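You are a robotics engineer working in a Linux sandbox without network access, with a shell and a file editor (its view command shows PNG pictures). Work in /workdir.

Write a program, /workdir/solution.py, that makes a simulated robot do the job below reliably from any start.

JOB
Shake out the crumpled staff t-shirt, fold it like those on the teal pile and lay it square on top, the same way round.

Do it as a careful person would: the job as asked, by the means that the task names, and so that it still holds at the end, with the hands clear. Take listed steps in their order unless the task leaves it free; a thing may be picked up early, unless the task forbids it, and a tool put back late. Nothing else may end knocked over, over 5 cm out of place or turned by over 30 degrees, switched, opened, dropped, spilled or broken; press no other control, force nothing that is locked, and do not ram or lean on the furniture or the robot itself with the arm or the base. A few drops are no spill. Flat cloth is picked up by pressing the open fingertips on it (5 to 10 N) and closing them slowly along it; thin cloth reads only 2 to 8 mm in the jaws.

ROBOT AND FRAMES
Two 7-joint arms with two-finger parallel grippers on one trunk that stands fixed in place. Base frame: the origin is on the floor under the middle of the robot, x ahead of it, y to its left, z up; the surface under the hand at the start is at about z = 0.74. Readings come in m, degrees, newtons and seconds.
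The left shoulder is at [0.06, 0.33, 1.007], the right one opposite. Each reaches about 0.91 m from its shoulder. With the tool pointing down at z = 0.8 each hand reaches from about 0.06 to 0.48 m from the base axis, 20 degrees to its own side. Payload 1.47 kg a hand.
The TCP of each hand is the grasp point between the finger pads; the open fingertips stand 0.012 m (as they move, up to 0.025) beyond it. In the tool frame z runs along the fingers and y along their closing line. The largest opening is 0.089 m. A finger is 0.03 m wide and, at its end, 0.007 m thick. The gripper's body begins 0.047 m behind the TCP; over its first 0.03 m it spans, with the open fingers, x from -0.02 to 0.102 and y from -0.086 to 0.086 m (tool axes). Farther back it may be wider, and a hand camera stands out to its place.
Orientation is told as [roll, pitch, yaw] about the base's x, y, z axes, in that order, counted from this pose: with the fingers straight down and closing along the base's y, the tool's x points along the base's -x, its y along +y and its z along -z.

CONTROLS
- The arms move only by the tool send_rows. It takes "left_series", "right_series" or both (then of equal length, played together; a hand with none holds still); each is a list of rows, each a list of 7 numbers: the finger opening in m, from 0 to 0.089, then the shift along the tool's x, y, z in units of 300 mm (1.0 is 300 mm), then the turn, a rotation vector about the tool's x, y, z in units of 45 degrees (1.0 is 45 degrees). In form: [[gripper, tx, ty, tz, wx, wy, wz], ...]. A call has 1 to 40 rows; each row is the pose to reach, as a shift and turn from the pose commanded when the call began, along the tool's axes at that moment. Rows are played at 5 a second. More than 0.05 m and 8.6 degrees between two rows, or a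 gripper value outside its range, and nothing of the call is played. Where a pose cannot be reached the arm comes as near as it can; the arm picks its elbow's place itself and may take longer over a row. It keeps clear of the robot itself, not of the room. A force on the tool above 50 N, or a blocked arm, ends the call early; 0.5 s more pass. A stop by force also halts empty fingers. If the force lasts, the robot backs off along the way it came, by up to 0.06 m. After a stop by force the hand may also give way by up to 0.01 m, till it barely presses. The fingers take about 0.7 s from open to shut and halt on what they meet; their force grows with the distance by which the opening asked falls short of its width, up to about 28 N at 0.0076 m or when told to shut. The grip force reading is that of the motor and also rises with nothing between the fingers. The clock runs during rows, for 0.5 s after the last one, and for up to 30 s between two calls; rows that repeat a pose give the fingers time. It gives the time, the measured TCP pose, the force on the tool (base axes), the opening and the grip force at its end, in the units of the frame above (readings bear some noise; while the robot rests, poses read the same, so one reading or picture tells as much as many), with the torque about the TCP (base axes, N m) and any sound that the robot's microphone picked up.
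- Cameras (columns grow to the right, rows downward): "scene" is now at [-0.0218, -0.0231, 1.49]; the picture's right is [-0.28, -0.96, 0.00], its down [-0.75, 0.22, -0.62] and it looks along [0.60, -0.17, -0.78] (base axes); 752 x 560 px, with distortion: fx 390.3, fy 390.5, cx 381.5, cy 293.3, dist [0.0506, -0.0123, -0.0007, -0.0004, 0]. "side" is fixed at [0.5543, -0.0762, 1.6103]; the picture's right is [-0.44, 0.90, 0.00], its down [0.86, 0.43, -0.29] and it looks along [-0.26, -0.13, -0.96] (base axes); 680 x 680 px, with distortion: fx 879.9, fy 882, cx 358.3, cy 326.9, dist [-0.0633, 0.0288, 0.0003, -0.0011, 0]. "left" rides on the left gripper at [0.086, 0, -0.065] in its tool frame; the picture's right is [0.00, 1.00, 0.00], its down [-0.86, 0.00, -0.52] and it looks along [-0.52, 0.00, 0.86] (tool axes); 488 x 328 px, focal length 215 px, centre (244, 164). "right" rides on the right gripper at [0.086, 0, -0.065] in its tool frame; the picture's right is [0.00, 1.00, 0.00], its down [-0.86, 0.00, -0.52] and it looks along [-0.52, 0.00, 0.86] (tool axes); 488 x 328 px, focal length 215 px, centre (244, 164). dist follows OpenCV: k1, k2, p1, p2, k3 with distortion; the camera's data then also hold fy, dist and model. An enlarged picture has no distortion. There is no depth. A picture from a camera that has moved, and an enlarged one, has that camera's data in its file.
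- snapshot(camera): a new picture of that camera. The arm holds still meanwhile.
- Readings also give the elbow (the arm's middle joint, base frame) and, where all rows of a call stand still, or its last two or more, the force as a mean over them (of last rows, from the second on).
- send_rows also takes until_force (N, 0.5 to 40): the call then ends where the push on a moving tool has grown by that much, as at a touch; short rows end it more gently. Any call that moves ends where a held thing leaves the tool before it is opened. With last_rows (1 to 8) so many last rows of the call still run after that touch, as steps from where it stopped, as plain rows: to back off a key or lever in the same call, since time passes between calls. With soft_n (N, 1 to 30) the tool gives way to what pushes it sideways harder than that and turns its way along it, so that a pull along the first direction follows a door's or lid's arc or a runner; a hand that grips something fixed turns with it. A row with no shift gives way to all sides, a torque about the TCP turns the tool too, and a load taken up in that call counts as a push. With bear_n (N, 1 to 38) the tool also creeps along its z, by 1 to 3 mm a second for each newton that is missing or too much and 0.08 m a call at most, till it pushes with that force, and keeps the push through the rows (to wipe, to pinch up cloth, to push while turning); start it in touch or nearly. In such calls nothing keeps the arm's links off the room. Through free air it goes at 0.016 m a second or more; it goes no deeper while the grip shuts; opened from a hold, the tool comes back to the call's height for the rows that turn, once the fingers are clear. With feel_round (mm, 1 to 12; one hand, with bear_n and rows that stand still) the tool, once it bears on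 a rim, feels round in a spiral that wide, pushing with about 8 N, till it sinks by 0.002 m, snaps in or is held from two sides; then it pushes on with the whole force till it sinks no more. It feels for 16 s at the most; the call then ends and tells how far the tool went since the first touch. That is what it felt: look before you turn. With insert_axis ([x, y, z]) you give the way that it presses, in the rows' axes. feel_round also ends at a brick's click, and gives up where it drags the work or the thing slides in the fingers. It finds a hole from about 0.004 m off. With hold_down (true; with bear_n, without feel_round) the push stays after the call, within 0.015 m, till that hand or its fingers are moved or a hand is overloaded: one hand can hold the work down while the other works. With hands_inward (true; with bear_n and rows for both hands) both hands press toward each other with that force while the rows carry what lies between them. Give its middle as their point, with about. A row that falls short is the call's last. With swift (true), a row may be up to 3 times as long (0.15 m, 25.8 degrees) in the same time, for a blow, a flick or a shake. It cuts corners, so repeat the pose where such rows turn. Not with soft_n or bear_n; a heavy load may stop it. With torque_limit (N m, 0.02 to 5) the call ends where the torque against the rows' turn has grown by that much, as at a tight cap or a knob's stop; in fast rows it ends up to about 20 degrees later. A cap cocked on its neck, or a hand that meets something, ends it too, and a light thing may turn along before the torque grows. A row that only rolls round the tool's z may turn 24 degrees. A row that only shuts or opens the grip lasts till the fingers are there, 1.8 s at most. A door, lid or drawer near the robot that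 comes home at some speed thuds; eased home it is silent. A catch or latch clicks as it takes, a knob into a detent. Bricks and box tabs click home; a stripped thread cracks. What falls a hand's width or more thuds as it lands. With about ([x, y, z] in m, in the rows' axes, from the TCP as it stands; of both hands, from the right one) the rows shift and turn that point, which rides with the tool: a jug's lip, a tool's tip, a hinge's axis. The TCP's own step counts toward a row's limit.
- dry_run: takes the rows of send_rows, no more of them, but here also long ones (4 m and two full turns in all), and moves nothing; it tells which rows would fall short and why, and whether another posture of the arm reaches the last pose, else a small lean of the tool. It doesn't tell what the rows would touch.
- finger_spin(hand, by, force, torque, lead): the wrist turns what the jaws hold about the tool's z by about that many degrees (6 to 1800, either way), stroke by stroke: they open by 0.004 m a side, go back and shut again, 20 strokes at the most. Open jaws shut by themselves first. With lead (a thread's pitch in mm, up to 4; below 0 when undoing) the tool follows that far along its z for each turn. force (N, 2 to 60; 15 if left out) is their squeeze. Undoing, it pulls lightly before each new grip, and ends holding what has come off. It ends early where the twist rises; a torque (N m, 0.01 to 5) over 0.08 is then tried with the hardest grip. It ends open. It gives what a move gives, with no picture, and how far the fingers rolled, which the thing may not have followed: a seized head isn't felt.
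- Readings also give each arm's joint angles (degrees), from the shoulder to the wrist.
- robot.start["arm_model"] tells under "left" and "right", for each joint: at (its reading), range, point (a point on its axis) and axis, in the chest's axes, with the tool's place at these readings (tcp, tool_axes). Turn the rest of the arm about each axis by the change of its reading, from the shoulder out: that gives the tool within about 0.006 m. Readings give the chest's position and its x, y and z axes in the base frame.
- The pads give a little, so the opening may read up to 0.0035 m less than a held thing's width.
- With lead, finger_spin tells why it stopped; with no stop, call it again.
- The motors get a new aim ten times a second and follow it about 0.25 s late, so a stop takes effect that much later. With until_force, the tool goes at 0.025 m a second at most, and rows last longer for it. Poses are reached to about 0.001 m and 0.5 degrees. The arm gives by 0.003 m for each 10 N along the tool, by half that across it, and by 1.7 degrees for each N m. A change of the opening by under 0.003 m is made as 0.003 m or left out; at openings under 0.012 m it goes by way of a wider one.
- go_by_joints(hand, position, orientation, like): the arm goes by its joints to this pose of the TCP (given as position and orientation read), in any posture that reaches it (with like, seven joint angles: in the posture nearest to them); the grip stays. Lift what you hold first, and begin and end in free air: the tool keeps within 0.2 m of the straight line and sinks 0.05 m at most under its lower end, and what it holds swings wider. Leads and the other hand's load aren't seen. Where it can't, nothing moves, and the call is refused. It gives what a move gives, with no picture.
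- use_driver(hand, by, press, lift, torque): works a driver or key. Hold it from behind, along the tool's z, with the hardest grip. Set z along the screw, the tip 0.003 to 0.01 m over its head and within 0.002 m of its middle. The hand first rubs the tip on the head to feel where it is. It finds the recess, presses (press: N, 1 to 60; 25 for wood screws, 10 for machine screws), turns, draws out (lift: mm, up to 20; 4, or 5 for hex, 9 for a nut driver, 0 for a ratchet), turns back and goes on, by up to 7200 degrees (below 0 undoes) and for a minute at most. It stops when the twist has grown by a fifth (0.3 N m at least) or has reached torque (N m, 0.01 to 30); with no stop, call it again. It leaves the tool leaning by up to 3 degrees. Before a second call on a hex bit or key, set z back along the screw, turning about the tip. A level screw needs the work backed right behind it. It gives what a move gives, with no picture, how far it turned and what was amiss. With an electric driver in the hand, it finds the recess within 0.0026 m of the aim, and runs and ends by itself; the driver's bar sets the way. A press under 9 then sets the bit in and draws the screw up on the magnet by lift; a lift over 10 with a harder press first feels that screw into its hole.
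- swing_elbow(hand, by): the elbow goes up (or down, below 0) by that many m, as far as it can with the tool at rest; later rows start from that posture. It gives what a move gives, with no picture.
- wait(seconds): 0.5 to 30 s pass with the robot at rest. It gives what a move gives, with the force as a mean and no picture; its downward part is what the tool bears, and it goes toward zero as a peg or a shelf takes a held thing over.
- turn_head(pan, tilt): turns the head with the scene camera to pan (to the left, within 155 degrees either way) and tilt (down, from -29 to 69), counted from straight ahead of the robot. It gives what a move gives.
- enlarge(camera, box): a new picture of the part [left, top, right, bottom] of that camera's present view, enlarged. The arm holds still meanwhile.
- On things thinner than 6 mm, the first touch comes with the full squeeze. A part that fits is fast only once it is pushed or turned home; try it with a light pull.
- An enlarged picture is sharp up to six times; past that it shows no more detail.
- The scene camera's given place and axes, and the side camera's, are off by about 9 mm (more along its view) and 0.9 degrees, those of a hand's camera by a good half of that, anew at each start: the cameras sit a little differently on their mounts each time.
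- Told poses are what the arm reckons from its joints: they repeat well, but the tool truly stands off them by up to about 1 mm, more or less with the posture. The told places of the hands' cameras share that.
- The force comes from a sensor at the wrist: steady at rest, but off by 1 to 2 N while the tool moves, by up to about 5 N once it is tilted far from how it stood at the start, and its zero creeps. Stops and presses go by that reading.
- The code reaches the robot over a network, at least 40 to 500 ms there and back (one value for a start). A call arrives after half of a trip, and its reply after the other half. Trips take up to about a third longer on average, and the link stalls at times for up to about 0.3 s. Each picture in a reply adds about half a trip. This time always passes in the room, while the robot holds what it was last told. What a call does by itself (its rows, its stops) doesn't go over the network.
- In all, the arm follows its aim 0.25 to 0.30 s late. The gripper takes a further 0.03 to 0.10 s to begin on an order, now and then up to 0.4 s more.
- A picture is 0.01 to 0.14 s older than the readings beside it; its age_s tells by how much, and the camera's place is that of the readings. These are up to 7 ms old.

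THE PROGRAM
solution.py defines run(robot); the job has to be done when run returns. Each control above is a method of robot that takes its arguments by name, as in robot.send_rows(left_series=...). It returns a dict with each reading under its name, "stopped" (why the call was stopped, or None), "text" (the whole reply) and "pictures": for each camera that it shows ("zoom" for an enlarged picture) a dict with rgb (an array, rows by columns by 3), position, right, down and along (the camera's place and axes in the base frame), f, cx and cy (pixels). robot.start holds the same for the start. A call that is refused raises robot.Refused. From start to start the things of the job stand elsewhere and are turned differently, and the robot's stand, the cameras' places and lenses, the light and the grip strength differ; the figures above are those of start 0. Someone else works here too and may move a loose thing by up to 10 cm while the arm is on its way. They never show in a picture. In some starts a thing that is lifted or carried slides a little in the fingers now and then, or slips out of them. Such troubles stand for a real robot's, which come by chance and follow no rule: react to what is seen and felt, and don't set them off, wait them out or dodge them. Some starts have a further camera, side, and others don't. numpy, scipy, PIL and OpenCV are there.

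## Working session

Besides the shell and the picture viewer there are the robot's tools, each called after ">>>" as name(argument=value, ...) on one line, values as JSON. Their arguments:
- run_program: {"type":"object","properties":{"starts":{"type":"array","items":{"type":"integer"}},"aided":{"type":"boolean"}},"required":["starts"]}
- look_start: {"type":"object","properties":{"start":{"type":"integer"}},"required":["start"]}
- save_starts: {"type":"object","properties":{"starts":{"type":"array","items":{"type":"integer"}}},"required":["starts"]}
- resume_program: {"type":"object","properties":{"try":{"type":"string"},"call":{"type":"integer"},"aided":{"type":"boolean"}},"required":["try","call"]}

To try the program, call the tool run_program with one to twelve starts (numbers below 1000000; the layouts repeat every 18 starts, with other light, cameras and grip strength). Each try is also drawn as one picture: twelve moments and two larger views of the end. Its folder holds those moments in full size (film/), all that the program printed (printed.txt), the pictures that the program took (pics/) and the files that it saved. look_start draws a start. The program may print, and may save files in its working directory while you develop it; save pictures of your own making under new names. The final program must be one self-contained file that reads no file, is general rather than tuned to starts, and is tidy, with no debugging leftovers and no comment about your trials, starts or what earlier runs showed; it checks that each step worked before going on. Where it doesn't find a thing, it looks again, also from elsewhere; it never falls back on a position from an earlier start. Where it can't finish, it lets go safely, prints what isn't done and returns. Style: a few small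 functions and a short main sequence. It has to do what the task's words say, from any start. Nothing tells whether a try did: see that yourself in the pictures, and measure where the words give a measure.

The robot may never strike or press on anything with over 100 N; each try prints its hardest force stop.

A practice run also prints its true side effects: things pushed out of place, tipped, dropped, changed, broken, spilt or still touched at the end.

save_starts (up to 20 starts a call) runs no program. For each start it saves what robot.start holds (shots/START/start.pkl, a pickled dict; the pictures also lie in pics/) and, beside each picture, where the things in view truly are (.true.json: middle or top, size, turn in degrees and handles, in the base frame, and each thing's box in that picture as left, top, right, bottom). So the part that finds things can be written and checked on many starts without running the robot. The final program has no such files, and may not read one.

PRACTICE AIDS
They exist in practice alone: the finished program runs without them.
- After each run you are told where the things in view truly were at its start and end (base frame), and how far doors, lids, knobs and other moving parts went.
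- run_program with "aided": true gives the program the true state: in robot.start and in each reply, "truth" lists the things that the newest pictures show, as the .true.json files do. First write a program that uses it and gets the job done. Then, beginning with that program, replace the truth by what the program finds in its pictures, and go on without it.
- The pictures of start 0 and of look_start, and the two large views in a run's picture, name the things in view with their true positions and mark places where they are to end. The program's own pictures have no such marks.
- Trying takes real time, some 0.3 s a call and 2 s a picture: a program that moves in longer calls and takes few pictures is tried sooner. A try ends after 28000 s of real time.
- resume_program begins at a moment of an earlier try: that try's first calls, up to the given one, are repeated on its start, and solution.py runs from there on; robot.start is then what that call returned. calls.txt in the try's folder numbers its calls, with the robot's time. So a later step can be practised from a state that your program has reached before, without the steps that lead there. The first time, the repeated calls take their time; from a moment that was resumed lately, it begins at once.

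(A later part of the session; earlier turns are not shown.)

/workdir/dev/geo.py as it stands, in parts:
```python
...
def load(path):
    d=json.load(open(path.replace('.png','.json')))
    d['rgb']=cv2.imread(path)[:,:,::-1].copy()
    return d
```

>>> run_program(starts=[5,3,13,6], aided=true)

```text
start 5: the program ran to its end; ended at 25 s after 14 calls; force stops 0; side effects: staff shirt is still touched; picture: runs/004_start5/film.png
truly, at the start (base frame, m): teal staff t-shirt middle [0.495, 0.028, 0.782], its own corners (two of the hem, then the upper outer ends) [[0.47, 0.086, 0.742], [0.404, 0.037, 0.741], [0.528, -0.036, 0.741], [0.401, 0.15, 0.741]], the middle of its top edge [0.522, 0.031, 0.748], 13% lying open; folded teal t-shirt middle [0.425, -0.424, 0.769], turned -89.0 degrees; folded teal t-shirt middle [0.431, -0.432, 0.749], turned -91.0 degrees
truly, at the end (base frame, m): teal staff t-shirt middle [0.501, 0.054, 1.343], its own corners (two of the hem, then the upper outer ends) [[0.508, 0.093, 1.222], [0.414, 0.07, 0.989], [0.559, 0.05, 1.066], [0.509, 0.064, 1.68]], the middle of its top edge [0.482, 0.118, 1.396], 9% lying open; folded teal t-shirt middle [0.425, -0.424, 0.769], turned -89.0 degrees; folded teal t-shirt middle [0.431, -0.432, 0.749], turned -91.0 degrees
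head clk 19.2 real 10.5 stop None | l [0.4801, 0.0783, 1.6763] [179.4, 60.2, -31.8] F[0.7, -0.5, -1.4] o0.0048 | r [0.3502, -0.3999, 1.0999] [0.1, -0.2, 179.9] F[-0.2, 0.0, 0.0] o0.0888 []
10 snapshot clk 19.2 real 1.8 stop None | l [0.4801, 0.0783, 1.6763] [179.4, 60.2, -31.8] F[0.7, -0.5, -1.4] o0.0048 | r [0.3502, -0.3999, 1.0999] [0.1, -0.2, 179.9] F[-0.2, 0.0, 0.0] o0.0888 ['scene']
[{'name': 'teal staff t-shirt', 'centre': [0.508, 0.052, 1.346], 'corners': [[0.59, 0.002, 1.172], [0.592, 0.12, 1.173], [0.413, 0.089, 1.076], [0.437, -0.046, 1.078]], 'top_z': 1.718, 'own_corners': [[0.506, 0.088, 1.227], [0.406, 0.04, 0.997], [0.571, 0.067, 1.071], [0.508, 0.065, 1.679]], 'lies_open': 0.09, 'neck': [0.476, 0.11, 1.4]}, {'name': 'folded teal t-shirt', 'centre': [0.425, -0.424, 0.769], 'size': [0.286, 0.372, 0.02], 'yaw': -89.0, 'tilt': 0, 'foot_top_z': [0.76, 0.779]}, {'name': 'folded teal t-shirt', 'centre': [0.431, -0.432, 0.749], 'size': [0.286, 0.372, 0.02], 'yaw': -91.0, 'tilt': 0, 'foot_top_z': [0.736, 0.762]}]
11 send_rows clk 24.8 real 41.1 stop None | l [0.4805, 0.0781, 1.6767] [179.4, 60.2, -31.8] F[0.6, -0.4, -1.7] o0.0048 | r [0.3503, -0.3999, 1.0999] [0.1, -0.2, 179.8] F[0.1, 0.1, 0.0] o0.0888 []
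12 snapshot clk 24.8 real 2.1 stop None | l [0.4805, 0.0781, 1.6767] [179.4, 60.2, -31.8] F[0.6, -0.4, -1.7] o0.0048 | r [0.3503, -0.3999, 1.0999] [0.1, -0.2, 179.8] F[0.1, 0.1, 0.0] o0.0888 ['scene']
[{'name': 'teal staff t-shirt', 'centre': [0.501, 0.055, 1.343], 'corners': [[0.559, -0.022, 1.142], [0.591, 0.097, 1.179], [0.433, 0.125, 1.099], [0.412, -0.021, 1.069]], 'top_z': 1.718, 'own_corners': [[0.51, 0.095, 1.222], [0.416, 0.071, 0.988], [0.558, 0.049, 1.066], [0.508, 0.064, 1.68]], 'lies_open': 0.08, 'neck': [0.484, 0.12, 1.397]}, {'name': 'folded teal t-shirt', 'centre': [0.425, -0.424, 0.769], 'size': [0.286, 0.372, 0.02], 'yaw': -89.0, 'tilt': 0, 'foot_top_z': [0.76, 0.779]}, {'name': 'folded teal t-shirt', 'centre': [0.431, -0.432, 0.749], 'size': [0.286, 0.372, 0.02], 'yaw': -91.0, 'tilt': 0, 'foot_top_z': [0.736, 0.762]}]
13 enlarge clk 24.8 real 2.2 stop None | l [0.4805, 0.0781, 1.6767] [179.4, 60.2, -31.8] F[0.6, -0.4, -1.7] o0.0048 | r [0.3503, -0.3999, 1.0999] [0.1, -0.2, 179.8] F[0.1, 0.1, 0.0] o0.0888 ['zoom']
14 enlarge clk 24.8 real 1.9 stop None | l [0.4805, 0.0781, 1.6767] [179.4, 60.2, -31.8] F[0.6, -0.4, -1.7] o0.0048 | r [0.3503, -0.3999, 1.0999] [0.1, -0.2, 179.8] F[0.1, 0.1, 0.0] o0.0888 ['zoom']
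T1 1798394391.7660794

start 3: the program ran to its end; ended at 33 s after 14 calls; force stops 0; side effects: staff shirt is still touched; picture: runs/004_start3/film.png
truly, at the start (base frame, m): teal staff t-shirt middle [0.511, -0.049, 0.782], its own corners (two of the hem, then the upper outer ends) [[0.499, 0.013, 0.742], [0.424, -0.022, 0.741], [0.53, -0.119, 0.741], [0.445, 0.089, 0.741]], the middle of its top edge [0.539, -0.052, 0.748], 13% lying open; folded teal t-shirt middle [0.475, -0.474, 0.769], turned -89.0 degrees; folded teal t-shirt middle [0.481, -0.482, 0.749], turned -91.0 degrees
truly, at the end (base frame, m): teal staff t-shirt middle [0.5, 0.067, 1.327], its own corners (two of the hem, then the upper outer ends) [[0.523, 0.071, 1.213], [0.41, 0.207, 1.002], [0.539, 0.092, 1.04], [0.502, 0.066, 1.648]], the middle of its top edge [0.496, 0.086, 1.337], 9% lying open; folded teal t-shirt middle [0.475, -0.474, 0.769], turned -89.0 degrees; folded teal t-shirt middle [0.481, -0.482, 0.749], turned -91.0 degrees
 24.3 real 11.4 stop None | l [0.483, 0.0737, 1.6775] [179.4, 60.4, -31.2] F[-0.6, 0.0, -2.2] o0.0032 | r [0.3504, -0.3998, 1.0998] [0.2, -0.5, -179.9] F[0.3, 0.0, -0.2] o0.0887 []
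10 snapshot clk 24.3 real 2.4 stop None | l [0.483, 0.0737, 1.6775] [179.4, 60.4, -31.2] F[-0.6, 0.0, -2.2] o0.0032 | r [0.3504, -0.3998, 1.0998] [0.2, -0.5, -179.9] F[0.3, 0.0, -0.2] o0.0887 ['scene']
[{'name': 'teal staff t-shirt', 'centre': [0.514, 0.052, 1.33], 'corners': [[0.591, -0.035, 1.099], [0.588, 0.145, 1.143], [0.431, 0.12, 1.092], [0.426, -0.026, 1.061]], 'top_z': 1.714, 'own_corners': [[0.508, 0.058, 1.219], [0.41, 0.058, 0.992], [0.579, 0.083, 1.048], [0.499, 0.065, 1.647]], 'lies_open': 0.09, 'neck': [0.502, 0.103, 1.34]}, {'name': 'folded teal t-shirt', 'centre': [0.475, -0.474, 0.769], 'size': [0.286, 0.372, 0.02], 'yaw': -89.0, 'tilt': 0, 'foot_top_z': [0.76, 0.779]}, {'name': 'folded teal t-shirt', 'centre': [0.481, -0.482, 0.749], 'size': [0.286, 0.372, 0.02], 'yaw': -91.0, 'tilt': 0, 'foot_top_z': [0.736, 0.762]}]
11 send_rows clk 32.6 real 53.6 stop None | l [0.4823, 0.0734, 1.6773] [179.5, 60.3, -31.4] F[-0.4, -0.1, -2.0] o0.0032 | r [0.3503, -0.4, 1.0998] [0.2, -0.5, -179.9] F[0.1, -0.1, -0.1] o0.0887 []
12 snapshot clk 32.6 real 2.6 stop None | l [0.4823, 0.0734, 1.6773] [179.5, 60.3, -31.4] F[-0.4, -0.1, -2.0] o0.0032 | r [0.3503, -0.4, 1.0998] [0.2, -0.5, -179.9] F[0.1, -0.1, -0.1] o0.0887 ['scene']
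[{'name': 'teal staff t-shirt', 'centre': [0.511, 0.043, 1.326], 'corners': [[0.611, 0.123, 1.133], [0.526, 0.127, 1.112], [0.395, -0.06, 1.082], [0.533, -0.047, 1.153]], 'top_z': 1.713, 'own_corners': [[0.556, 0.07, 1.214], [0.481, 0.027, 0.981], [0.598, 0.074, 1.043], [0.503, 0.065, 1.648]], 'lies_open': 0.08, 'neck': [0.517, 0.087, 1.337]}, {'name': 'folded teal t-shirt', 'centre': [0.475, -0.474, 0.769], 'size': [0.286, 0.372, 0.02], 'yaw': -89.0, 'tilt': 0, 'foot_top_z': [0.76, 0.779]}, {'name': 'folded teal t-shirt', 'centre': [0.481, -0.482, 0.749], 'size': [0.286, 0.372, 0.02], 'yaw': -91.0, 'tilt': 0, 'foot_top_z': [0.736, 0.762]}]
13 enlarge clk 32.6 real 2.4 stop None | l [0.4823, 0.0734, 1.6773] [179.5, 60.3, -31.4] F[-0.4, -0.1, -2.0] o0.0032 | r [0.3503, -0.4, 1.0998] [0.2, -0.5, -179.9] F[0.1, -0.1, -0.1] o0.0887 ['zoom']
14 enlarge clk 32.6 real 2.5 stop None | l [0.4823, 0.0734, 1.6773] [179.5, 60.3, -31.4] F[-0.4, -0.1, -2.0] o0.0032 | r [0.3503, -0.4, 1.0998] [0.2, -0.5, -179.9] F[0.1, -0.1, -0.1] o0.0887 ['zoom']
T1 1798394440.3476827

start 13: the program ran to its end; ended at 41 s after 11 calls; force stops 0; side effects: none; picture: runs/004_start13/film.png
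truly, at the start (base frame, m): teal staff t-shirt middle [0.557, -0.032, 0.782], its own corners (two of the hem, then the upper outer ends) [[0.527, 0.024, 0.742], [0.466, -0.033, 0.741], [0.597, -0.092, 0.741], [0.451, 0.079, 0.741]], the middle of its top edge [0.584, -0.026, 0.748], 13% lying open; folded teal t-shirt middle [0.525, -0.474, 0.769], turned -89.0 degrees; folded teal t-shirt middle [0.531, -0.482, 0.749], turned -91.0 degrees
truly, at the end (base frame, m): teal staff t-shirt middle [0.473, 0.053, 0.772], its own corners (two of the hem, then the upper outer ends) [[0.48, 0.049, 0.743], [0.443, -0.014, 0.741], [0.526, -0.017, 0.741], [0.512, 0.096, 0.752]], the middle of its top edge [0.516, 0.023, 0.742], 17% lying open; folded teal t-shirt middle [0.525, -0.474, 0.769], turned -89.0 degrees; folded teal t-shirt middle [0.531, -0.482, 0.749], turned -91.0 degrees
.4, -0.9] o0.0081 | r [0.3504, -0.3999, 1.1001] [0.0, -0.1, -179.9] F[0.0, 0.2, -0.1] o0.0889 []
7 snapshot clk 37.6 real 1.9 stop None | l [0.4809, 0.0826, 1.6794] [178.4, 60.1, -32.3] F[0.9, -0.4, -0.9] o0.0081 | r [0.3504, -0.3999, 1.1001] [0.0, -0.1, -179.9] F[0.0, 0.2, -0.1] o0.0889 ['scene']
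[{'name': 'teal staff t-shirt', 'centre': [0.526, 0.056, 1.479], 'corners': [[0.633, 0.065, 1.285], [0.496, 0.158, 1.614], [0.417, 0.068, 1.538], [0.531, -0.058, 1.502]], 'top_z': 1.694, 'own_corners': [[0.542, 0.044, 1.481], [0.495, 0.014, 1.392], [0.553, -0.029, 1.274], [0.542, 0.087, 1.347]], 'lies_open': 0.09, 'neck': [0.529, 0.034, 1.281]}, {'name': 'folded teal t-shirt', 'centre': [0.525, -0.474, 0.769], 'size': [0.286, 0.372, 0.02], 'yaw': -89.0, 'tilt': 0, 'foot_top_z': [0.76, 0.779]}, {'name': 'folded teal t-shirt', 'centre': [0.531, -0.482, 0.749], 'size': [0.286, 0.372, 0.02], 'yaw': -91.0, 'tilt': 0, 'foot_top_z': [0.736, 0.762]}]
8 send_rows clk 40.4 real 18.9 stop stopped in row 4 (left hand): the held thing left the tool; the commanded pose is now the measured one | l [0.4798, 0.0818, 1.6431] [178.6, 59.7, -32.0] F[0.7, -0.2, 0.5] o0.0 | r [0.3503, -0.3999, 1.1001] [0.0, -0.1, -179.9] F[0.3, 0.0, 0.1] o0.0889 []
9 snapshot clk 40.4 real 2.1 stop None | l [0.4798, 0.0818, 1.6431] [178.6, 59.7, -32.0] F[0.7, -0.2, 0.5] o0.0 | r [0.3503, -0.3999, 1.1001] [0.0, -0.1, -179.9] F[0.3, 0.0, 0.1] o0.0889 ['scene']
[{'name': 'teal staff t-shirt', 'centre': [0.473, 0.053, 0.772], 'corners': [[0.62, 0.026, 0.765], [0.45, 0.179, 0.789], [0.327, 0.046, 0.759], [0.504, -0.101, 0.744]], 'top_z': 0.828, 'own_corners': [[0.48, 0.049, 0.743], [0.443, -0.014, 0.741], [0.526, -0.017, 0.741], [0.512, 0.096, 0.752]], 'lies_open': 0.17, 'neck': [0.516, 0.023, 0.742]}, {'name': 'folded teal t-shirt', 'centre': [0.525, -0.474, 0.769], 'size': [0.286, 0.372, 0.02], 'yaw': -89.0, 'tilt': 0, 'foot_top_z': [0.76, 0.779]}, {'name': 'folded teal t-shirt', 'centre': [0.531, -0.482, 0.749], 'size': [0.286, 0.372, 0.02], 'yaw': -91.0, 'tilt': 0, 'foot_top_z': [0.736, 0.762]}]
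10 enlarge clk 40.4 real 2.4 stop None | l [0.4798, 0.0818, 1.6431] [178.6, 59.7, -32.0] F[0.7, -0.2, 0.5] o0.0 | r [0.3503, -0.3999, 1.1001] [0.0, -0.1, -179.9] F[0.3, 0.0, 0.1] o0.0889 ['zoom']
11 enlarge clk 40.4 real 2.3 stop None | l [0.4798, 0.0818, 1.6431] [178.6, 59.7, -32.0] F[0.7, -0.2, 0.5] o0.0 | r [0.3503, -0.3999, 1.1001] [0.0, -0.1, -179.9] F[0.3, 0.0, 0.1] o0.0889 ['zoom']
T1 1798394487.8776307

start 6: the program ran to its end; ended at 17 s after 9 calls; force stops 0; side effects: none; picture: runs/004_start6/film.png
truly, at the start (base frame, m): teal staff t-shirt middle [0.416, 0.263, 0.782], its own corners (two of the hem, then the upper outer ends) [[0.39, 0.321, 0.742], [0.325, 0.269, 0.741], [0.451, 0.2, 0.741], [0.319, 0.382, 0.741]], the middle of its top edge [0.444, 0.267, 0.748], 13% lying open; folded teal t-shirt middle [0.425, -0.224, 0.769], turned -89.0 degrees; folded teal t-shirt middle [0.431, -0.232, 0.749], turned -91.0 degrees
truly, at the end (base frame, m): teal staff t-shirt middle [0.416, 0.263, 0.782], its own corners (two of the hem, then the upper outer ends) [[0.39, 0.321, 0.742], [0.325, 0.269, 0.741], [0.451, 0.2, 0.741], [0.319, 0.382, 0.741]], the middle of its top edge [0.444, 0.267, 0.748], 13% lying open; folded teal t-shirt middle [0.425, -0.2, 0.769], turned -88.0 degrees; folded teal t-shirt middle [0.432, -0.206, 0.749], turned -91.0 degrees
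 turn about the tool's z of: [340.0, -180.0]
chest position: [0.0002, 0.0001, 1.0069]
chest axes: [[1.0, 0.0, 0.0], [0.0, 1.0, 0.0], [0.0, 0.0, 1.0]]
head pan, tilt: [31.0, 54.6]
3 turn_head clk 5.9 real 1.1 stop None | l [0.3501, 0.3996, 1.0997] [-0.1, -0.1, 98.8] F[-0.3, 0.0, 0.0] o0.0888 | r [0.3497, -0.4005, 1.0994] [0.1, -0.3, -112.6] F[-0.1, -0.3, 0.0] o0.0888 []
4 send_rows clk 9.0 real 4.4 stop None | l [0.3502, 0.3996, 1.0997] [-0.1, -0.1, 98.8] F[0.0, -0.1, -0.3] o0.0888 | r [0.4248, -0.4121, 0.78] [-0.1, -0.1, 180.0] F[0.0, -0.3, 0.1] o0.0 []
5 send_rows clk 10.6 real 2.0 stop stopped in row 1 (right hand): the force on the tool changed by as much as was asked; the commanded pose now lies on the row's line, as far along as the tool got | l [0.3503, 0.3996, 1.0997] [-0.1, -0.1, 98.8] F[0.1, 0.2, -0.2] o0.0888 | r [0.4245, -0.4134, 0.7643] [-0.1, 0.0, -179.9] F[-0.4, -0.4, 1.3] o0.0 []
6 send_rows clk 11.4 real 0.9 stop None | l [0.3502, 0.3996, 1.0997] [-0.1, -0.1, 98.8] F[-0.3, -0.1, -0.1] o0.0888 | r [0.4254, -0.4135, 0.7694] [0.0, 0.0, -179.9] F[-0.1, -0.2, 0.0] o0.0 []
7 send_rows clk 14.6 real 4.9 stop stopped in row 5 (right hand): the force on the tool changed by as much as was asked; the commanded pose now lies on the row's line, as far along as the tool got | l [0.3503, 0.3996, 1.0997] [-0.1, -0.1, 98.8] F[0.1, 0.0, -0.1] o0.0888 | r [0.4262, -0.3609, 0.7725] [0.0, 0.2, 179.9] F[-0.2, -0.5, 0.0] o0.0 []
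8 send_rows clk 16.8 real 2.2 stop None | l [0.3503, 0.3995, 1.0998] [-0.1, -0.1, 98.8] F[0.0, -0.5, -0.3] o0.0888 | r [0.3495, -0.5007, 1.0004] [0.0, 0.5, 179.9] F[-0.2, -0.8, -0.1] o0.0 []
9 snapshot clk 16.8 real 1.5 stop None | l [0.3503, 0.3995, 1.0998] [-0.1, -0.1, 98.8] F[0.0, -0.5, -0.3] o0.0888 | r [0.3495, -0.5007, 1.0004] [0.0, 0.5, 179.9] F[-0.2, -0.8, -0.1] o0.0 ['scene']
[{'name': 'teal staff t-shirt', 'centre': [0.416, 0.263, 0.782], 'corners': [[0.545, 0.253, 0.751], [0.364, 0.405, 0.748], [0.298, 0.367, 0.747], [0.368, 0.142, 0.763]], 'top_z': 0.869, 'own_corners': [[0.39, 0.321, 0.742], [0.325, 0.269, 0.741], [0.451, 0.2, 0.741], [0.319, 0.382, 0.741]], 'lies_open': 0.13, 'neck': [0.444, 0.267, 0.748]}, {'name': 'folded teal t-shirt', 'centre': [0.425, -0.2, 0.769], 'size': [0.286, 0.372, 0.02], 'yaw': -88.0, 'tilt': 0, 'foot_top_z': [0.76, 0.779]}, {'name': 'folded teal t-shirt', 'centre': [0.432, -0.206, 0.749], 'size': [0.286, 0.372, 0.02], 'yaw': -91.0, 'tilt': 0, 'foot_top_z': [0.736, 0.762]}]
T1 1798394256.0257797
```

```bash
cd /workdir; grep -H '^T[01]' runs/00[4-7]*/printed.txt
```

```text
runs/004_start13/printed.txt:T0 1798394232.8669965
runs/004_start13/printed.txt:T1 1798394487.8776307
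runs/004_start3/printed.txt:T0 1798394232.8646605
runs/004_start3/printed.txt:T1 1798394440.3476827
runs/004_start5/printed.txt:T0 1798394234.8245673
runs/004_start5/printed.txt:T1 1798394391.7660794
runs/004_start6/printed.txt:T0 1798394234.6299355
runs/004_start6/printed.txt:T1 1798394256.0257797
```

```bash
cd /workdir; ls runs/004_start5/pics runs/004_start3/pics | tr '\n' ' '; cut -c1-150 runs/004_start5/printed.txt | grep -E '^[0-9]+ '; cut -c1-150 runs/004_start13/printed.txt | grep -E '^[0-9]+ ' | head -8; grep -E 'joint' runs/004_start6/printed.txt runs/004_start5/printed.txt
cat > dev/mont.py <<'E'
import sys, cv2, numpy as np, glob, os
def mont(files,out,cols=3,w=600,label=True):
    ims=[]
    for f in files:
        im=cv2.imread(f) if isinstance(f,str) else f
        h=int(w*560/752); s=min(w/im.shape[1],h/im.shape[0])
        t=cv2.resize(im,None,fx=s,fy=s,interpolation=cv2.INTER_AREA); c=np.zeros((h,w,3),np.uint8); c[:t.shape[0],:t.shape[1]]=t[:h,:w]
        if isinstance(f,str) and label:
            p=f.split('/'); cv2.putText(c,(p[1] if len(p)>2 else '')+' '+p[-1][:-4],(4,14),0,0.45,(0,255,255),1)
        ims.append(c)
    while len(ims)%cols: ims.append(np.zeros_like(ims[0]))
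    cv2.imwrite(out,np.vstack([np.hstack(ims[i:i+cols]) for i in range(0,len(ims),cols)]))
if __name__=='__main__':
    mont(sys.argv[3:],'/workdir/dev/m.png',int(sys.argv[1]),int(sys.argv[2]))
E
python3 dev/mont.py 3 600 $(ls runs/004_start5/pics/*.png | tail -5) $(ls runs/004_start3/pics/*scene.png | tail -1)
```

```text
runs/004_start3/pics: 000_left.json 000_left.png 000_right.json 000_right.png 000_scene.json 000_scene.png 000_side.json 000_side.png 005_left.json 005_left.png 013_scene.json 013_scene.png 016_scene.json 016_scene.png 017_zoom.json 017_zoom.png 018_zoom.json 018_zoom.png  runs/004_start5/pics: 000_left.json 000_left.png 000_right.json 000_right.png 000_scene.json 000_scene.png 000_side.json 000_side.png 005_left.json 005_left.png 013_scene.json 013_scene.png 016_scene.json 016_scene.png 017_zoom.json 017_zoom.png 018_zoom.json 018_zoom.png 1 send_rows clk 1.8 real 2.7 stop None | l [0.3495, 0.4004, 1.1004] [-0.2, 0.0, -0.1] F[0.0, 0.0, -0.1] o0.0888 | r [0.3498, -0.4005, 1.0997] [0.2, -0
2 send_rows clk 4.2 real 3.3 stop None | l [0.35, 0.4007, 1.1005] [-0.4, -0.1, -179.6] F[-0.1, 0.2, -0.1] o0.0888 | r [0.3503, -0.3998, 1.0997] [0.1, 
3 send_rows clk 6.6 real 2.8 stop None | l [0.4193, 0.1486, 0.9005] [0.2, 0.2, 179.9] F[-0.1, 0.4, -0.1] o0.0496 | r [0.3502, -0.4, 1.0999] [0.1, -0.2
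4 snapshot clk 6.6 real 1.0 stop None | l [0.4193, 0.1486, 0.9005] [0.2, 0.2, 179.9] F[-0.1, 0.4, -0.1] o0.0496 | r [0.3502, -0.4, 1.0999] [0.1, -0.2,
5 send_rows clk 7.9 real 3.7 stop None | l [0.4216, 0.1497, 0.7758] [0.2, 0.2, 179.9] F[0.2, 0.1, 0.0] o0.0496 | r [0.3502, -0.4, 1.0998] [0.1, -0.2, 
6 send_rows clk 9.3 real 10.1 stop stopped in row 1 (left hand): the force on the tool changed by as much as was asked; the commanded pose now lies on
7 send_rows clk 12.4 real 23.0 stop None | l [0.4224, 0.1486, 0.7679] [0.4, 0.2, 179.9] F[-0.5, -0.2, 6.3] o0.0048 | r [0.3501, -0.4, 1.0999] [0.1, -0
8 send_rows clk 17.8 real 50.9 stop None | l [0.4801, 0.078, 1.6765] [178.8, 60.5, -32.3] F[0.7, -0.6, -1.6] o0.0048 | r [0.3502, -0.3999, 1.0999] [0.
9 turn_head clk 19.2 real 10.5 stop None | l [0.4801, 0.0783, 1.6763] [179.4, 60.2, -31.8] F[0.7, -0.5, -1.4] o0.0048 | r [0.3502, -0.3999, 1.0999] [0
10 snapshot clk 19.2 real 1.8 stop None | l [0.4801, 0.0783, 1.6763] [179.4, 60.2, -31.8] F[0.7, -0.5, -1.4] o0.0048 | r [0.3502, -0.3999, 1.0999] [0.
11 send_rows clk 24.8 real 41.1 stop None | l [0.4805, 0.0781, 1.6767] [179.4, 60.2, -31.8] F[0.6, -0.4, -1.7] o0.0048 | r [0.3503, -0.3999, 1.0999] [
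12 snapshot clk 24.8 real 2.1 stop None | l [0.4805, 0.0781, 1.6767] [179.4, 60.2, -31.8] F[0.6, -0.4, -1.7] o0.0048 | r [0.3503, -0.3999, 1.0999] [0.
13 enlarge clk 24.8 real 2.2 stop None | l [0.4805, 0.0781, 1.6767] [179.4, 60.2, -31.8] F[0.6, -0.4, -1.7] o0.0048 | r [0.3503, -0.3999, 1.0999] [0.1
14 enlarge clk 24.8 real 1.9 stop None | l [0.4805, 0.0781, 1.6767] [179.4, 60.2, -31.8] F[0.6, -0.4, -1.7] o0.0048 | r [0.3503, -0.3999, 1.0999] [0.1
1 send_rows clk 2.1 real 1.8 stop None | l [0.349, 0.4005, 1.1] [-0.2, 0.0, -0.1] F[-0.1, 0.2, -0.1] o0.0889 | r [0.3498, -0.4003, 1.0998] [0.1, -0.1,
2 send_rows clk 4.4 real 1.6 stop None | l [0.3501, 0.401, 1.1003] [-0.4, 0.1, -179.7] F[-0.4, -0.2, 0.2] o0.0889 | r [0.3503, -0.3995, 1.0998] [0.0, 
3 send_rows clk 8.2 real 6.2 stop None | l [0.5541, -0.055, 0.8462] [0.1, -0.1, 179.6] F[-0.2, 0.0, 0.5] o0.0504 | r [0.3501, -0.3995, 1.1003] [0.0, -
4 send_rows clk 30.9 real 174.8 stop None | l [0.5571, -0.051, 0.8396] [0.0, -0.1, 179.6] F[0.1, 0.3, 0.4] o0.0088 | r [0.3501, -0.3996, 1.1003] [0.0,
5 send_rows clk 36.1 real 36.0 stop None | l [0.4811, 0.0828, 1.6795] [178.4, 60.1, -32.3] F[0.5, -0.6, -0.9] o0.0081 | r [0.3504, -0.3999, 1.1001] [0
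6 turn_head clk 37.6 real 7.0 stop None | l [0.4809, 0.0826, 1.6794] [178.4, 60.1, -32.3] F[0.9, -0.4, -0.9] o0.0081 | r [0.3504, -0.3999, 1.1001] [0.
7 snapshot clk 37.6 real 1.9 stop None | l [0.4809, 0.0826, 1.6794] [178.4, 60.1, -32.3] F[0.9, -0.4, -0.9] o0.0081 | r [0.3504, -0.3999, 1.1001] [0.0
8 send_rows clk 40.4 real 18.9 stop stopped in row 4 (left hand): the held thing left the tool; the commanded pose is now the measured one | l [0.4798
runs/004_start6/printed.txt:left_joint angles: [-152.3, -97.6, 20.5, 113.5, 54.4, 154.6, 175.5]
runs/004_start6/printed.txt:right_joint angles: [-1.0, -35.0, -8.5, 126.0, -5.1, 88.7, -75.0]
runs/004_start6/printed.txt:left joints allow a turn about the tool's z of: [360.0, 0.0]
runs/004_start6/printed.txt:right joints allow a turn about the tool's z of: [340.0, -180.0]
runs/004_start5/printed.txt:left_joint angles: [-9.7, -34.4, -2.5, 125.8, -1.8, 88.6, -11.3]
runs/004_start5/printed.txt:right_joint angles: [9.6, -36.0, -15.5, 125.6, -9.1, 89.6, -2.6]
runs/004_start5/printed.txt:left joints allow a turn about the tool's z of: [250.0, -270.0]
runs/004_start5/printed.txt:right joints allow a turn about the tool's z of: [270.0, -250.0]
```

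View /workdir/dev/m.png

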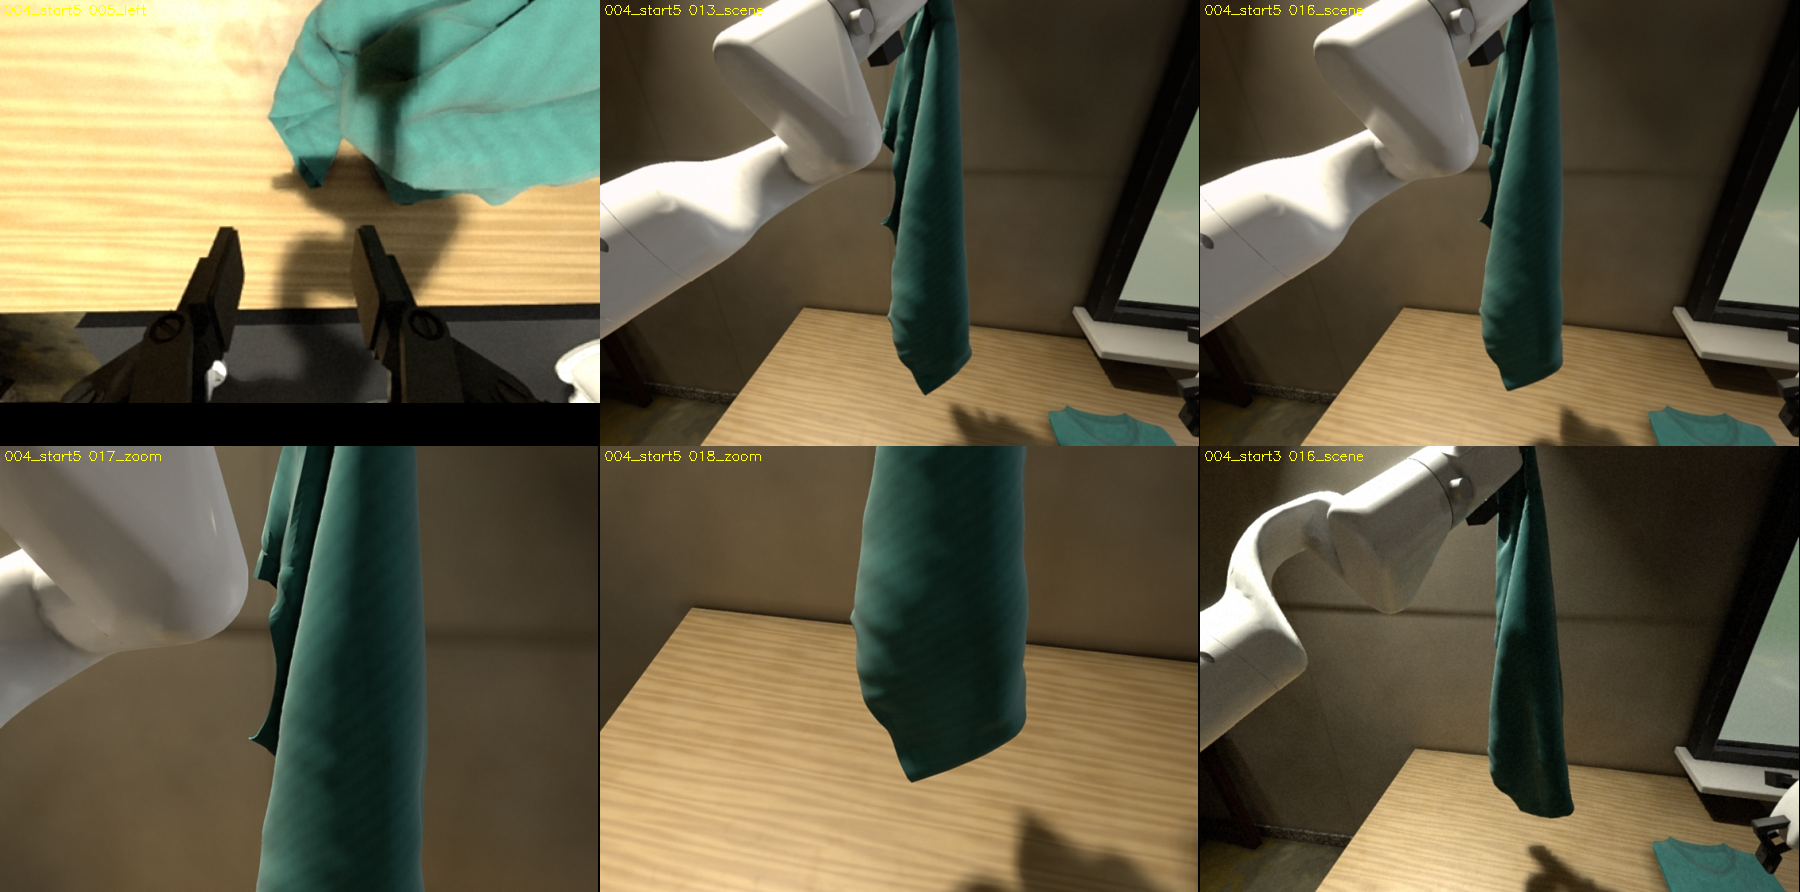

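```bash
cd /workdir
cat > dev/lib1.py <<'E'
import time, pickle
import numpy as np, cv2
from scipy.spatial.transform import Rotation as Rot
R0=np.diag([-1.,1.,-1.]); HANDS=('left','right'); SIDE={'left':1,'right':-1}
SH={'left':np.array([0.06,0.33,1.007]),'right':np.array([0.06,-0.33,1.007])}
TIP=0.024; TZ=0.74
LOG=open('log.txt','w')
def log(*a): print(*a,file=LOG,flush=True)
def ori(roll=0,pitch=0,yaw=0): return Rot.from_euler('xyz',[roll,pitch,yaw],degrees=True).as_matrix()@R0
def wrist_reach(h,tip,z):
    d=SH[h]-(tip-(0.2467+TIP)*z); al=(d*z).sum(-1)
    return np.hypot(al,np.linalg.norm(d-al[...,None]*z,axis=-1)-0.076)
def tilt_for(h,tip):
    out=np.array([*(tip-SH[h])[:2],0]); out/=np.linalg.norm(out)
    t=np.radians(np.arange(0,130,0.25))[:,None]
    reach=wrist_reach(h,tip,np.sin(t)*out-np.cos(t)*[0,0,1])
    limit=np.interp(tip[2],[0.8,1.1],[0.635,0.56])
    best=np.argmin(reach); ok=np.nonzero(reach<=max(limit,reach[best]+0.012))[0]
    return t[ok[0],0],out,reach[best]
def tool_pose(h,tip,yaw):
    t,out,_=tilt_for(h,tip)
    R=Rot.from_rotvec(t*np.array([out[1],-out[0],0])).as_matrix()@ori(0,0,yaw)
    return tip-TIP*R[:,2],R
def bearing(h,p): return np.degrees(np.arctan2(p[1]-SH[h][1],p[0]-SH[h][0]))
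class Lost(Exception): pass
class Rig:
    def __init__(s,robot):
        s.robot=robot; s.r=robot.start; s.n=0; s.t=time.time(); s.truth=robot.start.get('truth')
        s.state={}
        for h in HANDS:
            R=s.rot(h); o=s.r[h+'_opening']; z=R[:,2]; ax=np.cross([0,0,-1],z); n=np.linalg.norm(ax)
            U=Rot.from_rotvec(-ax/max(n,1e-9)*np.arctan2(n,-z[2])).as_matrix()@R@R0.T
            s.state[h]=np.array([*(s.pos(h)+TIP*z),np.degrees(np.arctan2(U[1,0],U[0,0]))%360,0.0 if o<0.022 else min(o,0.089)])
    def call(s,name,**kw):
        r=getattr(s.robot,name)(**kw); s.n+=1
        if 'left_position' in r: s.r=r
        if r.get('truth'): s.truth=r['truth']
        t=time.time(); q=s.r
        log(s.n,name,'clk',q.get('clock'),'real %.0f'%(t-s.t),*[f"| {h[0]} {np.round(s.tip(h),3).tolist()} F{q[h+'_force']} o{q[h+'_opening']}" for h in HANDS],r.get('stopped') or '')
        if 'short' in r['text'] or 'reach' in r['text']: log('   !!',[l for l in r['text'].split('\n') if 'short' in l or 'reach' in l])
        s.t=t
        return r
    def pos(s,h): return np.array(s.r[h+'_position'])
    def rot(s,h): return ori(*s.r[h+'_orientation'])
    def tip(s,h): return s.pos(h)+TIP*s.rot(h)[:,2]
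    def play(s,paths,**kw):
        n=len(next(iter(paths.values())))
        for i in range(0,n,40):
            a={}
            for h,path in paths.items():
                p0,Q=s.pos(h),s.rot(h)
                a[h+'_series']=[[float(np.clip(g,0,0.089)),*(Q.T@(p-p0)/0.3).tolist(),*(Rot.from_matrix(Q.T@R).as_rotvec()/(np.pi/4)).tolist()] for p,R,g in path[i:i+40]]
            r=s.call('send_rows',**a,**kw)
            if r['stopped']:
                for h in paths: s.state[h][:3]=s.tip(h)
                if 'left the tool' in r['stopped']: raise Lost(r['stopped'])
                break
        return r
    def move(s,goals,step=0.046,hold=0,**kw):
        """goals: {hand:[(x,y,z[,yaw[,grip]]),...]}"""
        fine={}; k=max(len(v) for v in goals.values())
        for h,pts in goals.items():
            way=[s.state[h].copy()]
            for p in (list(pts)+[pts[-1]]*k)[:k]:
                w=way[-1].copy()
                for i,v in enumerate(p):
                    if v is not None: w[i]=v
                way.append(w)
            fine[h]=np.array(way)
        turn=22 if kw.get('swift') else 7.8
        cur={h:(s.pos(h),s.rot(h)) for h in goals}; paths={h:[] for h in goals}
        for j in range(k):
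            n=max(int(max(np.linalg.norm((w[j+1]-w[j])[:3])/0.004,abs(w[j+1,3]-w[j,3]))) for w in fine.values())+1
            seg={h:[(*tool_pose(h,q[:3],q[3]),q[4]) for q in np.linspace(w[j],w[j+1],n+1)] for h,w in fine.items()}
            for h in goals: seg[h][0]=(*cur[h],seg[h][0][2])
            cost=np.max([[max(np.linalg.norm(b[0]-a[0])/step,np.degrees(np.arccos(np.clip((np.trace(a[1].T@b[1])-1)/2,-1,1)))/turn) for a,b in zip(q,q[1:])] for q in seg.values()],0)+1e-9
            acc=np.r_[0,np.cumsum(cost)]; m=int(np.ceil(acc[-1]))
            for u in np.interp(np.arange(1,m+1)/m*acc[-1],acc,np.arange(n+1)):
                i=min(int(u),n-1); f=u-i
                for h in goals:
                    a,b=seg[h][i],seg[h][i+1]
                    paths[h].append((a[0]+(b[0]-a[0])*f,a[1]@Rot.from_rotvec(Rot.from_matrix(a[1].T@b[1]).as_rotvec()*f).as_matrix(),a[2]+(b[2]-a[2])*f))
            for h in goals: cur[h]=seg[h][-1][:2]
        for h in goals:
            paths[h]+=[paths[h][-1]]*hold; s.state[h]=fine[h][-1].copy()
        return s.play(paths,**kw)
    def grip(s,hands,widths,**kw):
        paths={h:[(s.pos(h),s.rot(h),w) for w in widths] for h in hands}
        for h in hands: s.state[h][4]=widths[-1]
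        r=s.play(paths,**kw)
        for h in hands: s.state[h][:3]=s.tip(h)
        return r
    def home(s):
        for h in HANDS:
            sg=SIDE[h]
            s.call('go_by_joints',hand=h,position=[0.35,0.45*sg,1.1],orientation=[0,0,180],like=[-22*sg,-33,0,125,0,90,-22*sg])
            s.state[h]=np.array([0.35,0.45*sg,1.1-TIP,180,0.089])
    def park(s,hands=HANDS):
        s.move({h:[(None,None,max(s.state[h][2],0.86)),(0.25,0.58*SIDE[h],1.1,180+30*SIDE[h],0.05)] for h in hands})
    def look(s,tag=''):
        pic=s.call('snapshot',camera='scene')['pictures']['scene']
        if s.truth:
            S=shirt(s.truth); log('LOOK',tag,S['own_corners'],S['neck'],S['lies_open'],S['top_z'])
        return pic
    def yaw_at(s,h,p,close):
        b=bearing(h,p)
        if tilt_for(h,np.array([p[0],p[1],TZ]))[0]>0: return 180+b
        return 180+b+(close-90-b+90)%180-90
    def pinch(s,spots,width=0.05,z=TZ+0.012,force=7):
        """spots: {hand:(x,y,direction of closing line in deg)}"""
        s.move({h:[(p[0],p[1],z+0.08,s.yaw_at(h,p,p[2]),width),(None,None,z)] for h,p in spots.items()})
        s.grip(list(spots),[width]*5+[width*0.75,width*0.5,width*0.25,0],bear_n=force)
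        return all(s.r[h+'_opening']>0.001 for h in spots)
def shirt(T): return [t for t in T if 'staff' in t['name']][0]
PILES={0.028:(.425,-.424),-0.049:(.475,-.474),-0.032:(.525,-.474),0.263:(.425,-.224),-0.181:(.475,-.574),0.064:(.425,-.424),-0.037:(.475,-.524),0.002:(.425,-.424),-0.197:(.475,-.574),-0.169:(.575,-.574),-0.155:(.525,-.524),0.168:(.425,-.324),-0.066:(.425,-.524),-0.165:(.625,-.624),-0.162:(.525,-.574),-0.154:(.575,-.574),0.122:(.425,-.324),-0.175:(.575,-.574)}
STARTS={v:i for i,v in enumerate([-0.181,0.064,-0.037,-0.049,0.002,0.028,0.263,-0.197,-0.169,-0.155,0.168,-0.066,-0.165,-0.032,-0.162,-0.154,0.122,-0.175])}
E
cat > dev/e3.py <<'E'
def corners(g): return np.array(shirt(g.truth)['own_corners'])[:,:2]
def toward(p,q,d): return p+(q-p)/np.linalg.norm(q-p)*d
def ang(v): return np.degrees(np.arctan2(v[1],v[0]))
def stretch(g,x,yc,z,d0,d1,yaws=(None,None)):
    g.move({h:[(None,None,0.85),(x,yc+SIDE[h]*d0/2,z,yaws[i])] for i,h in enumerate(HANDS)})
    g.move({h:[(x,yc+SIDE[h]*d1/2,z)] for h in HANDS},until_force=3)
    d=g.tip('left')[1]-g.tip('right')[1]; log('span',d); return d-0.01
def lay(g,yc,d,x0,x1,hang):
    g.move({h:[(x0,yc+SIDE[h]*d/2,TZ+hang+0.03)] for h in HANDS},hold=2)
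    sg=np.sign(x1-x0)
    g.move({h:[(x1-sg*0.08,None,TZ+0.07),(x1,None,TZ+0.015)] for h in HANDS},step=0.04)
    g.grip(HANDS,[0.06])
    g.park()
def run(robot):
    g=Rig(robot); S=shirt(g.truth); k=STARTS[S['centre'][1]]; px,py=PILES[S['centre'][1]]; xe=px-0.235; yc=max(py+0.55,0)
    away=k in (4,11,13,12,6,16)
    g.home(); g.park(); g.call('turn_head',pan=0,tilt=56); g.look('start')
    if k in (5,12,6,3):
        for x,y,z in ((0.35,0.2,0.95),(0.65,0.3,0.95),(0.62,0.12,0.9)):
            for h in HANDS:
                p=np.array([x,y*SIDE[h],z]); R=Rot.from_euler('x',-60*SIDE[h],degrees=True).as_matrix()@ori(0,0,180-90*SIDE[h])
                try: g.call('go_by_joints',hand=h,position=p.tolist(),orientation=Rot.from_matrix(R@R0.T).as_euler('xyz',degrees=True).tolist(),like=g.r[h+'_joint angles'])
                except robot.Refused as e: log('refused',e)
            g.play({h:[(g.pos(h),g.rot(h),0.0 if x>0.64 else 0.04)] for h in HANDS})
            pic=g.look('cal')
            for h in HANDS:
                d=g.tip(h)-pic['position']; u=pic['cx']+pic['f']*(d@pic['right'])/(d@pic['along']); v=pic['cy']+pic['f']*(d@pic['down'])/(d@pic['along'])
                z=g.call('enlarge',camera='scene',box=[int(u-60),int(v-45),int(u+60),int(v+45)])['pictures']['zoom']
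                pickle.dump((z,g.pos(h),g.rot(h),g.r[h+'_opening']),open(f'cal{g.n}.pkl','wb'))
        g.home(); g.park(); g.look('start')
    c=np.array(shirt(g.truth)['centre'][:2]); C=corners(g)
    p=C[3]+[0.02,0]
    try:
        g.pinch({'left':(*p,90)})
        xr=max(xe+0.15,0.45); y0=yc-0.28
        g.move({'left':[(None,None,0.95),(xr,y0+0.15,1.35),(xr,y0,1.5)]},hold=3)
        g.move({'left':[(xr,y0+0.6,0.9)]})
        g.look('rope'); C=corners(g)
        p=toward(C[1],g.tip('left')[:2],0.025)
        g.pinch({'right':(*p,0)})
        d=stretch(g,0.5,yc,1.25,0.6,0.8)
        g.look('diag hang')
        if away: lay(g,yc,d,xe+0.02,min(xe+0.5,0.76),0.42)
        else: lay(g,yc,d,min(xe+0.55,0.8),xe+0.04,0.42)
        g.look('diag laid'); C=corners(g); c=np.array(shirt(g.truth)['centre'][:2])
        a,b=(C[2],C[3]) if C[2][1]>C[3][1] else (C[3],C[2])
        g.pinch({h:(*toward(p,c,0.025),ang(p-c)+90) for h,p in zip(HANDS,(a,b))})
        d=stretch(g,0.5,yc,1.35,0.5,0.7,(180,180))
        g.look('sleeves hang')
        if away: lay(g,yc,d,max(xe-0.03,0.22),min(xe+0.58,0.8),0.52)
        else: lay(g,yc,d,min(xe+0.6,0.8),xe+0.04,0.52)
        g.look('sleeves laid'); C=corners(g); c=np.array(shirt(g.truth)['centre'][:2])
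        a,b=(C[0],C[1]) if C[0][1]>C[1][1] else (C[1],C[0])
        g.pinch({h:(*toward(p,c,0.025),90) for h,p in zip(HANDS,(a,b))})
        d=stretch(g,0.5,yc,1.42,0.33,0.55,(180,180))
        g.look('hem hang')
        if away: lay(g,yc,d,max(xe-0.03,0.22),min(xe+0.62,0.82),0.6)
        else: lay(g,yc,d,min(xe+0.66,0.8),xe+0.04,0.6)
        g.look('hem laid')
        g.call('enlarge',camera='scene',box=[170,130,570,430])
    except (Lost,robot.Refused) as e:
        log('EXC',e); print('EXC',e); g.look('exc')
E
cat > dev/mk.sh <<'E'
#!/bin/bash
cd /workdir; cat "$@" > /workdir/solution.py; python3 -m py_compile solution.py; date
E
cat > dev/fake.py <<'E'
"""kinematic stand-in: checks row limits only"""
import numpy as np, pickle, json
from scipy.spatial.transform import Rotation as Rot
R0=np.diag([-1.,1.,-1.])
class Fake:
    class Refused(Exception): pass
    def __init__(s,k):
        s.start=pickle.load(open(f'/workdir/shots/{k}/start.pkl','rb')); s.start['truth']=json.load(open(f'/workdir/shots/{k}/pics/000_scene.true.json'))['things']
        s.r=dict(s.start); s.r['text']=''
    def _r(s): return dict(s.r)
    def send_rows(s,left_series=None,right_series=None,swift=False,**kw):
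        n=0
        for h,rows in (('left',left_series),('right',right_series)):
            if rows is None: continue
            rows=np.array(rows); n=len(rows); assert 1<=n<=40
            p=np.vstack([[0,0,0],rows[:,1:4]*0.3]); w=Rot.from_rotvec(np.vstack([[0,0,0],rows[:,4:]*np.pi/4])); k=3 if swift else 1
            assert np.linalg.norm(np.diff(p,axis=0),axis=1).max()<=0.05*k,np.linalg.norm(np.diff(p,axis=0),axis=1)
            assert np.degrees((w[:-1].inv()*w[1:]).magnitude()).max()<=8.6*k
            Q=Rot.from_euler('xyz',s.r[h+'_orientation'],degrees=True).as_matrix()@R0
            s.r[h+'_position']=(np.array(s.r[h+'_position'])+Q@p[-1]).tolist(); s.r[h+'_orientation']=Rot.from_matrix(Q@w[-1].as_matrix()@R0.T).as_euler('xyz',degrees=True).tolist()
            s.r[h+'_opening']=max(rows[-1,0],0.004)
        s.r['clock']=round(s.r['clock']+n*0.2+0.7,1); return s._r()
    def go_by_joints(s,hand,position,orientation,like=None):
        s.r[hand+'_position']=position; s.r[hand+'_orientation']=orientation; return s._r()
    def turn_head(s,**k): return s._r()
    def wait(s,**k): return s._r()
    def snapshot(s,camera): return s._r()
    def enlarge(s,camera,box): r=s._r(); r['pictures']={'zoom':s.r['pictures'][camera]}; return r
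E
dev/mk.sh dev/lib1.py dev/e3.py; mkdir -p /tmp/w; cd /tmp/w; time python3 -c "
import sys; sys.path[:0]=['/workdir','/workdir/dev']
import solution, fake
solution.run(fake.Fake(5)); solution.run(fake.Fake(12))
"; tail -3 log.txt
```

```text
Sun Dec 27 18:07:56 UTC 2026
62 snapshot clk 95.1 real 0 | l [0.25, 0.58, 1.1] F[0.0, 0.0, 0.0] o0.05 | r [0.25, -0.58, 1.1] F[0.0, 0.0, 0.0] o0.05 
LOOK hem laid [[0.649, -0.102, 0.742], [0.57, -0.128, 0.741], [0.664, -0.236, 0.741], [0.604, -0.02, 0.741]] [0.68, -0.171, 0.748] 0.13 0.869
63 enlarge clk 95.1 real 0 | l [0.25, 0.58, 1.1] F[0.0, 0.0, 0.0] o0.05 | r [0.25, -0.58, 1.1] F[0.0, 0.0, 0.0] o0.05 
real	0m1.828s
user	0m1.777s
sys	0m0.120s
```

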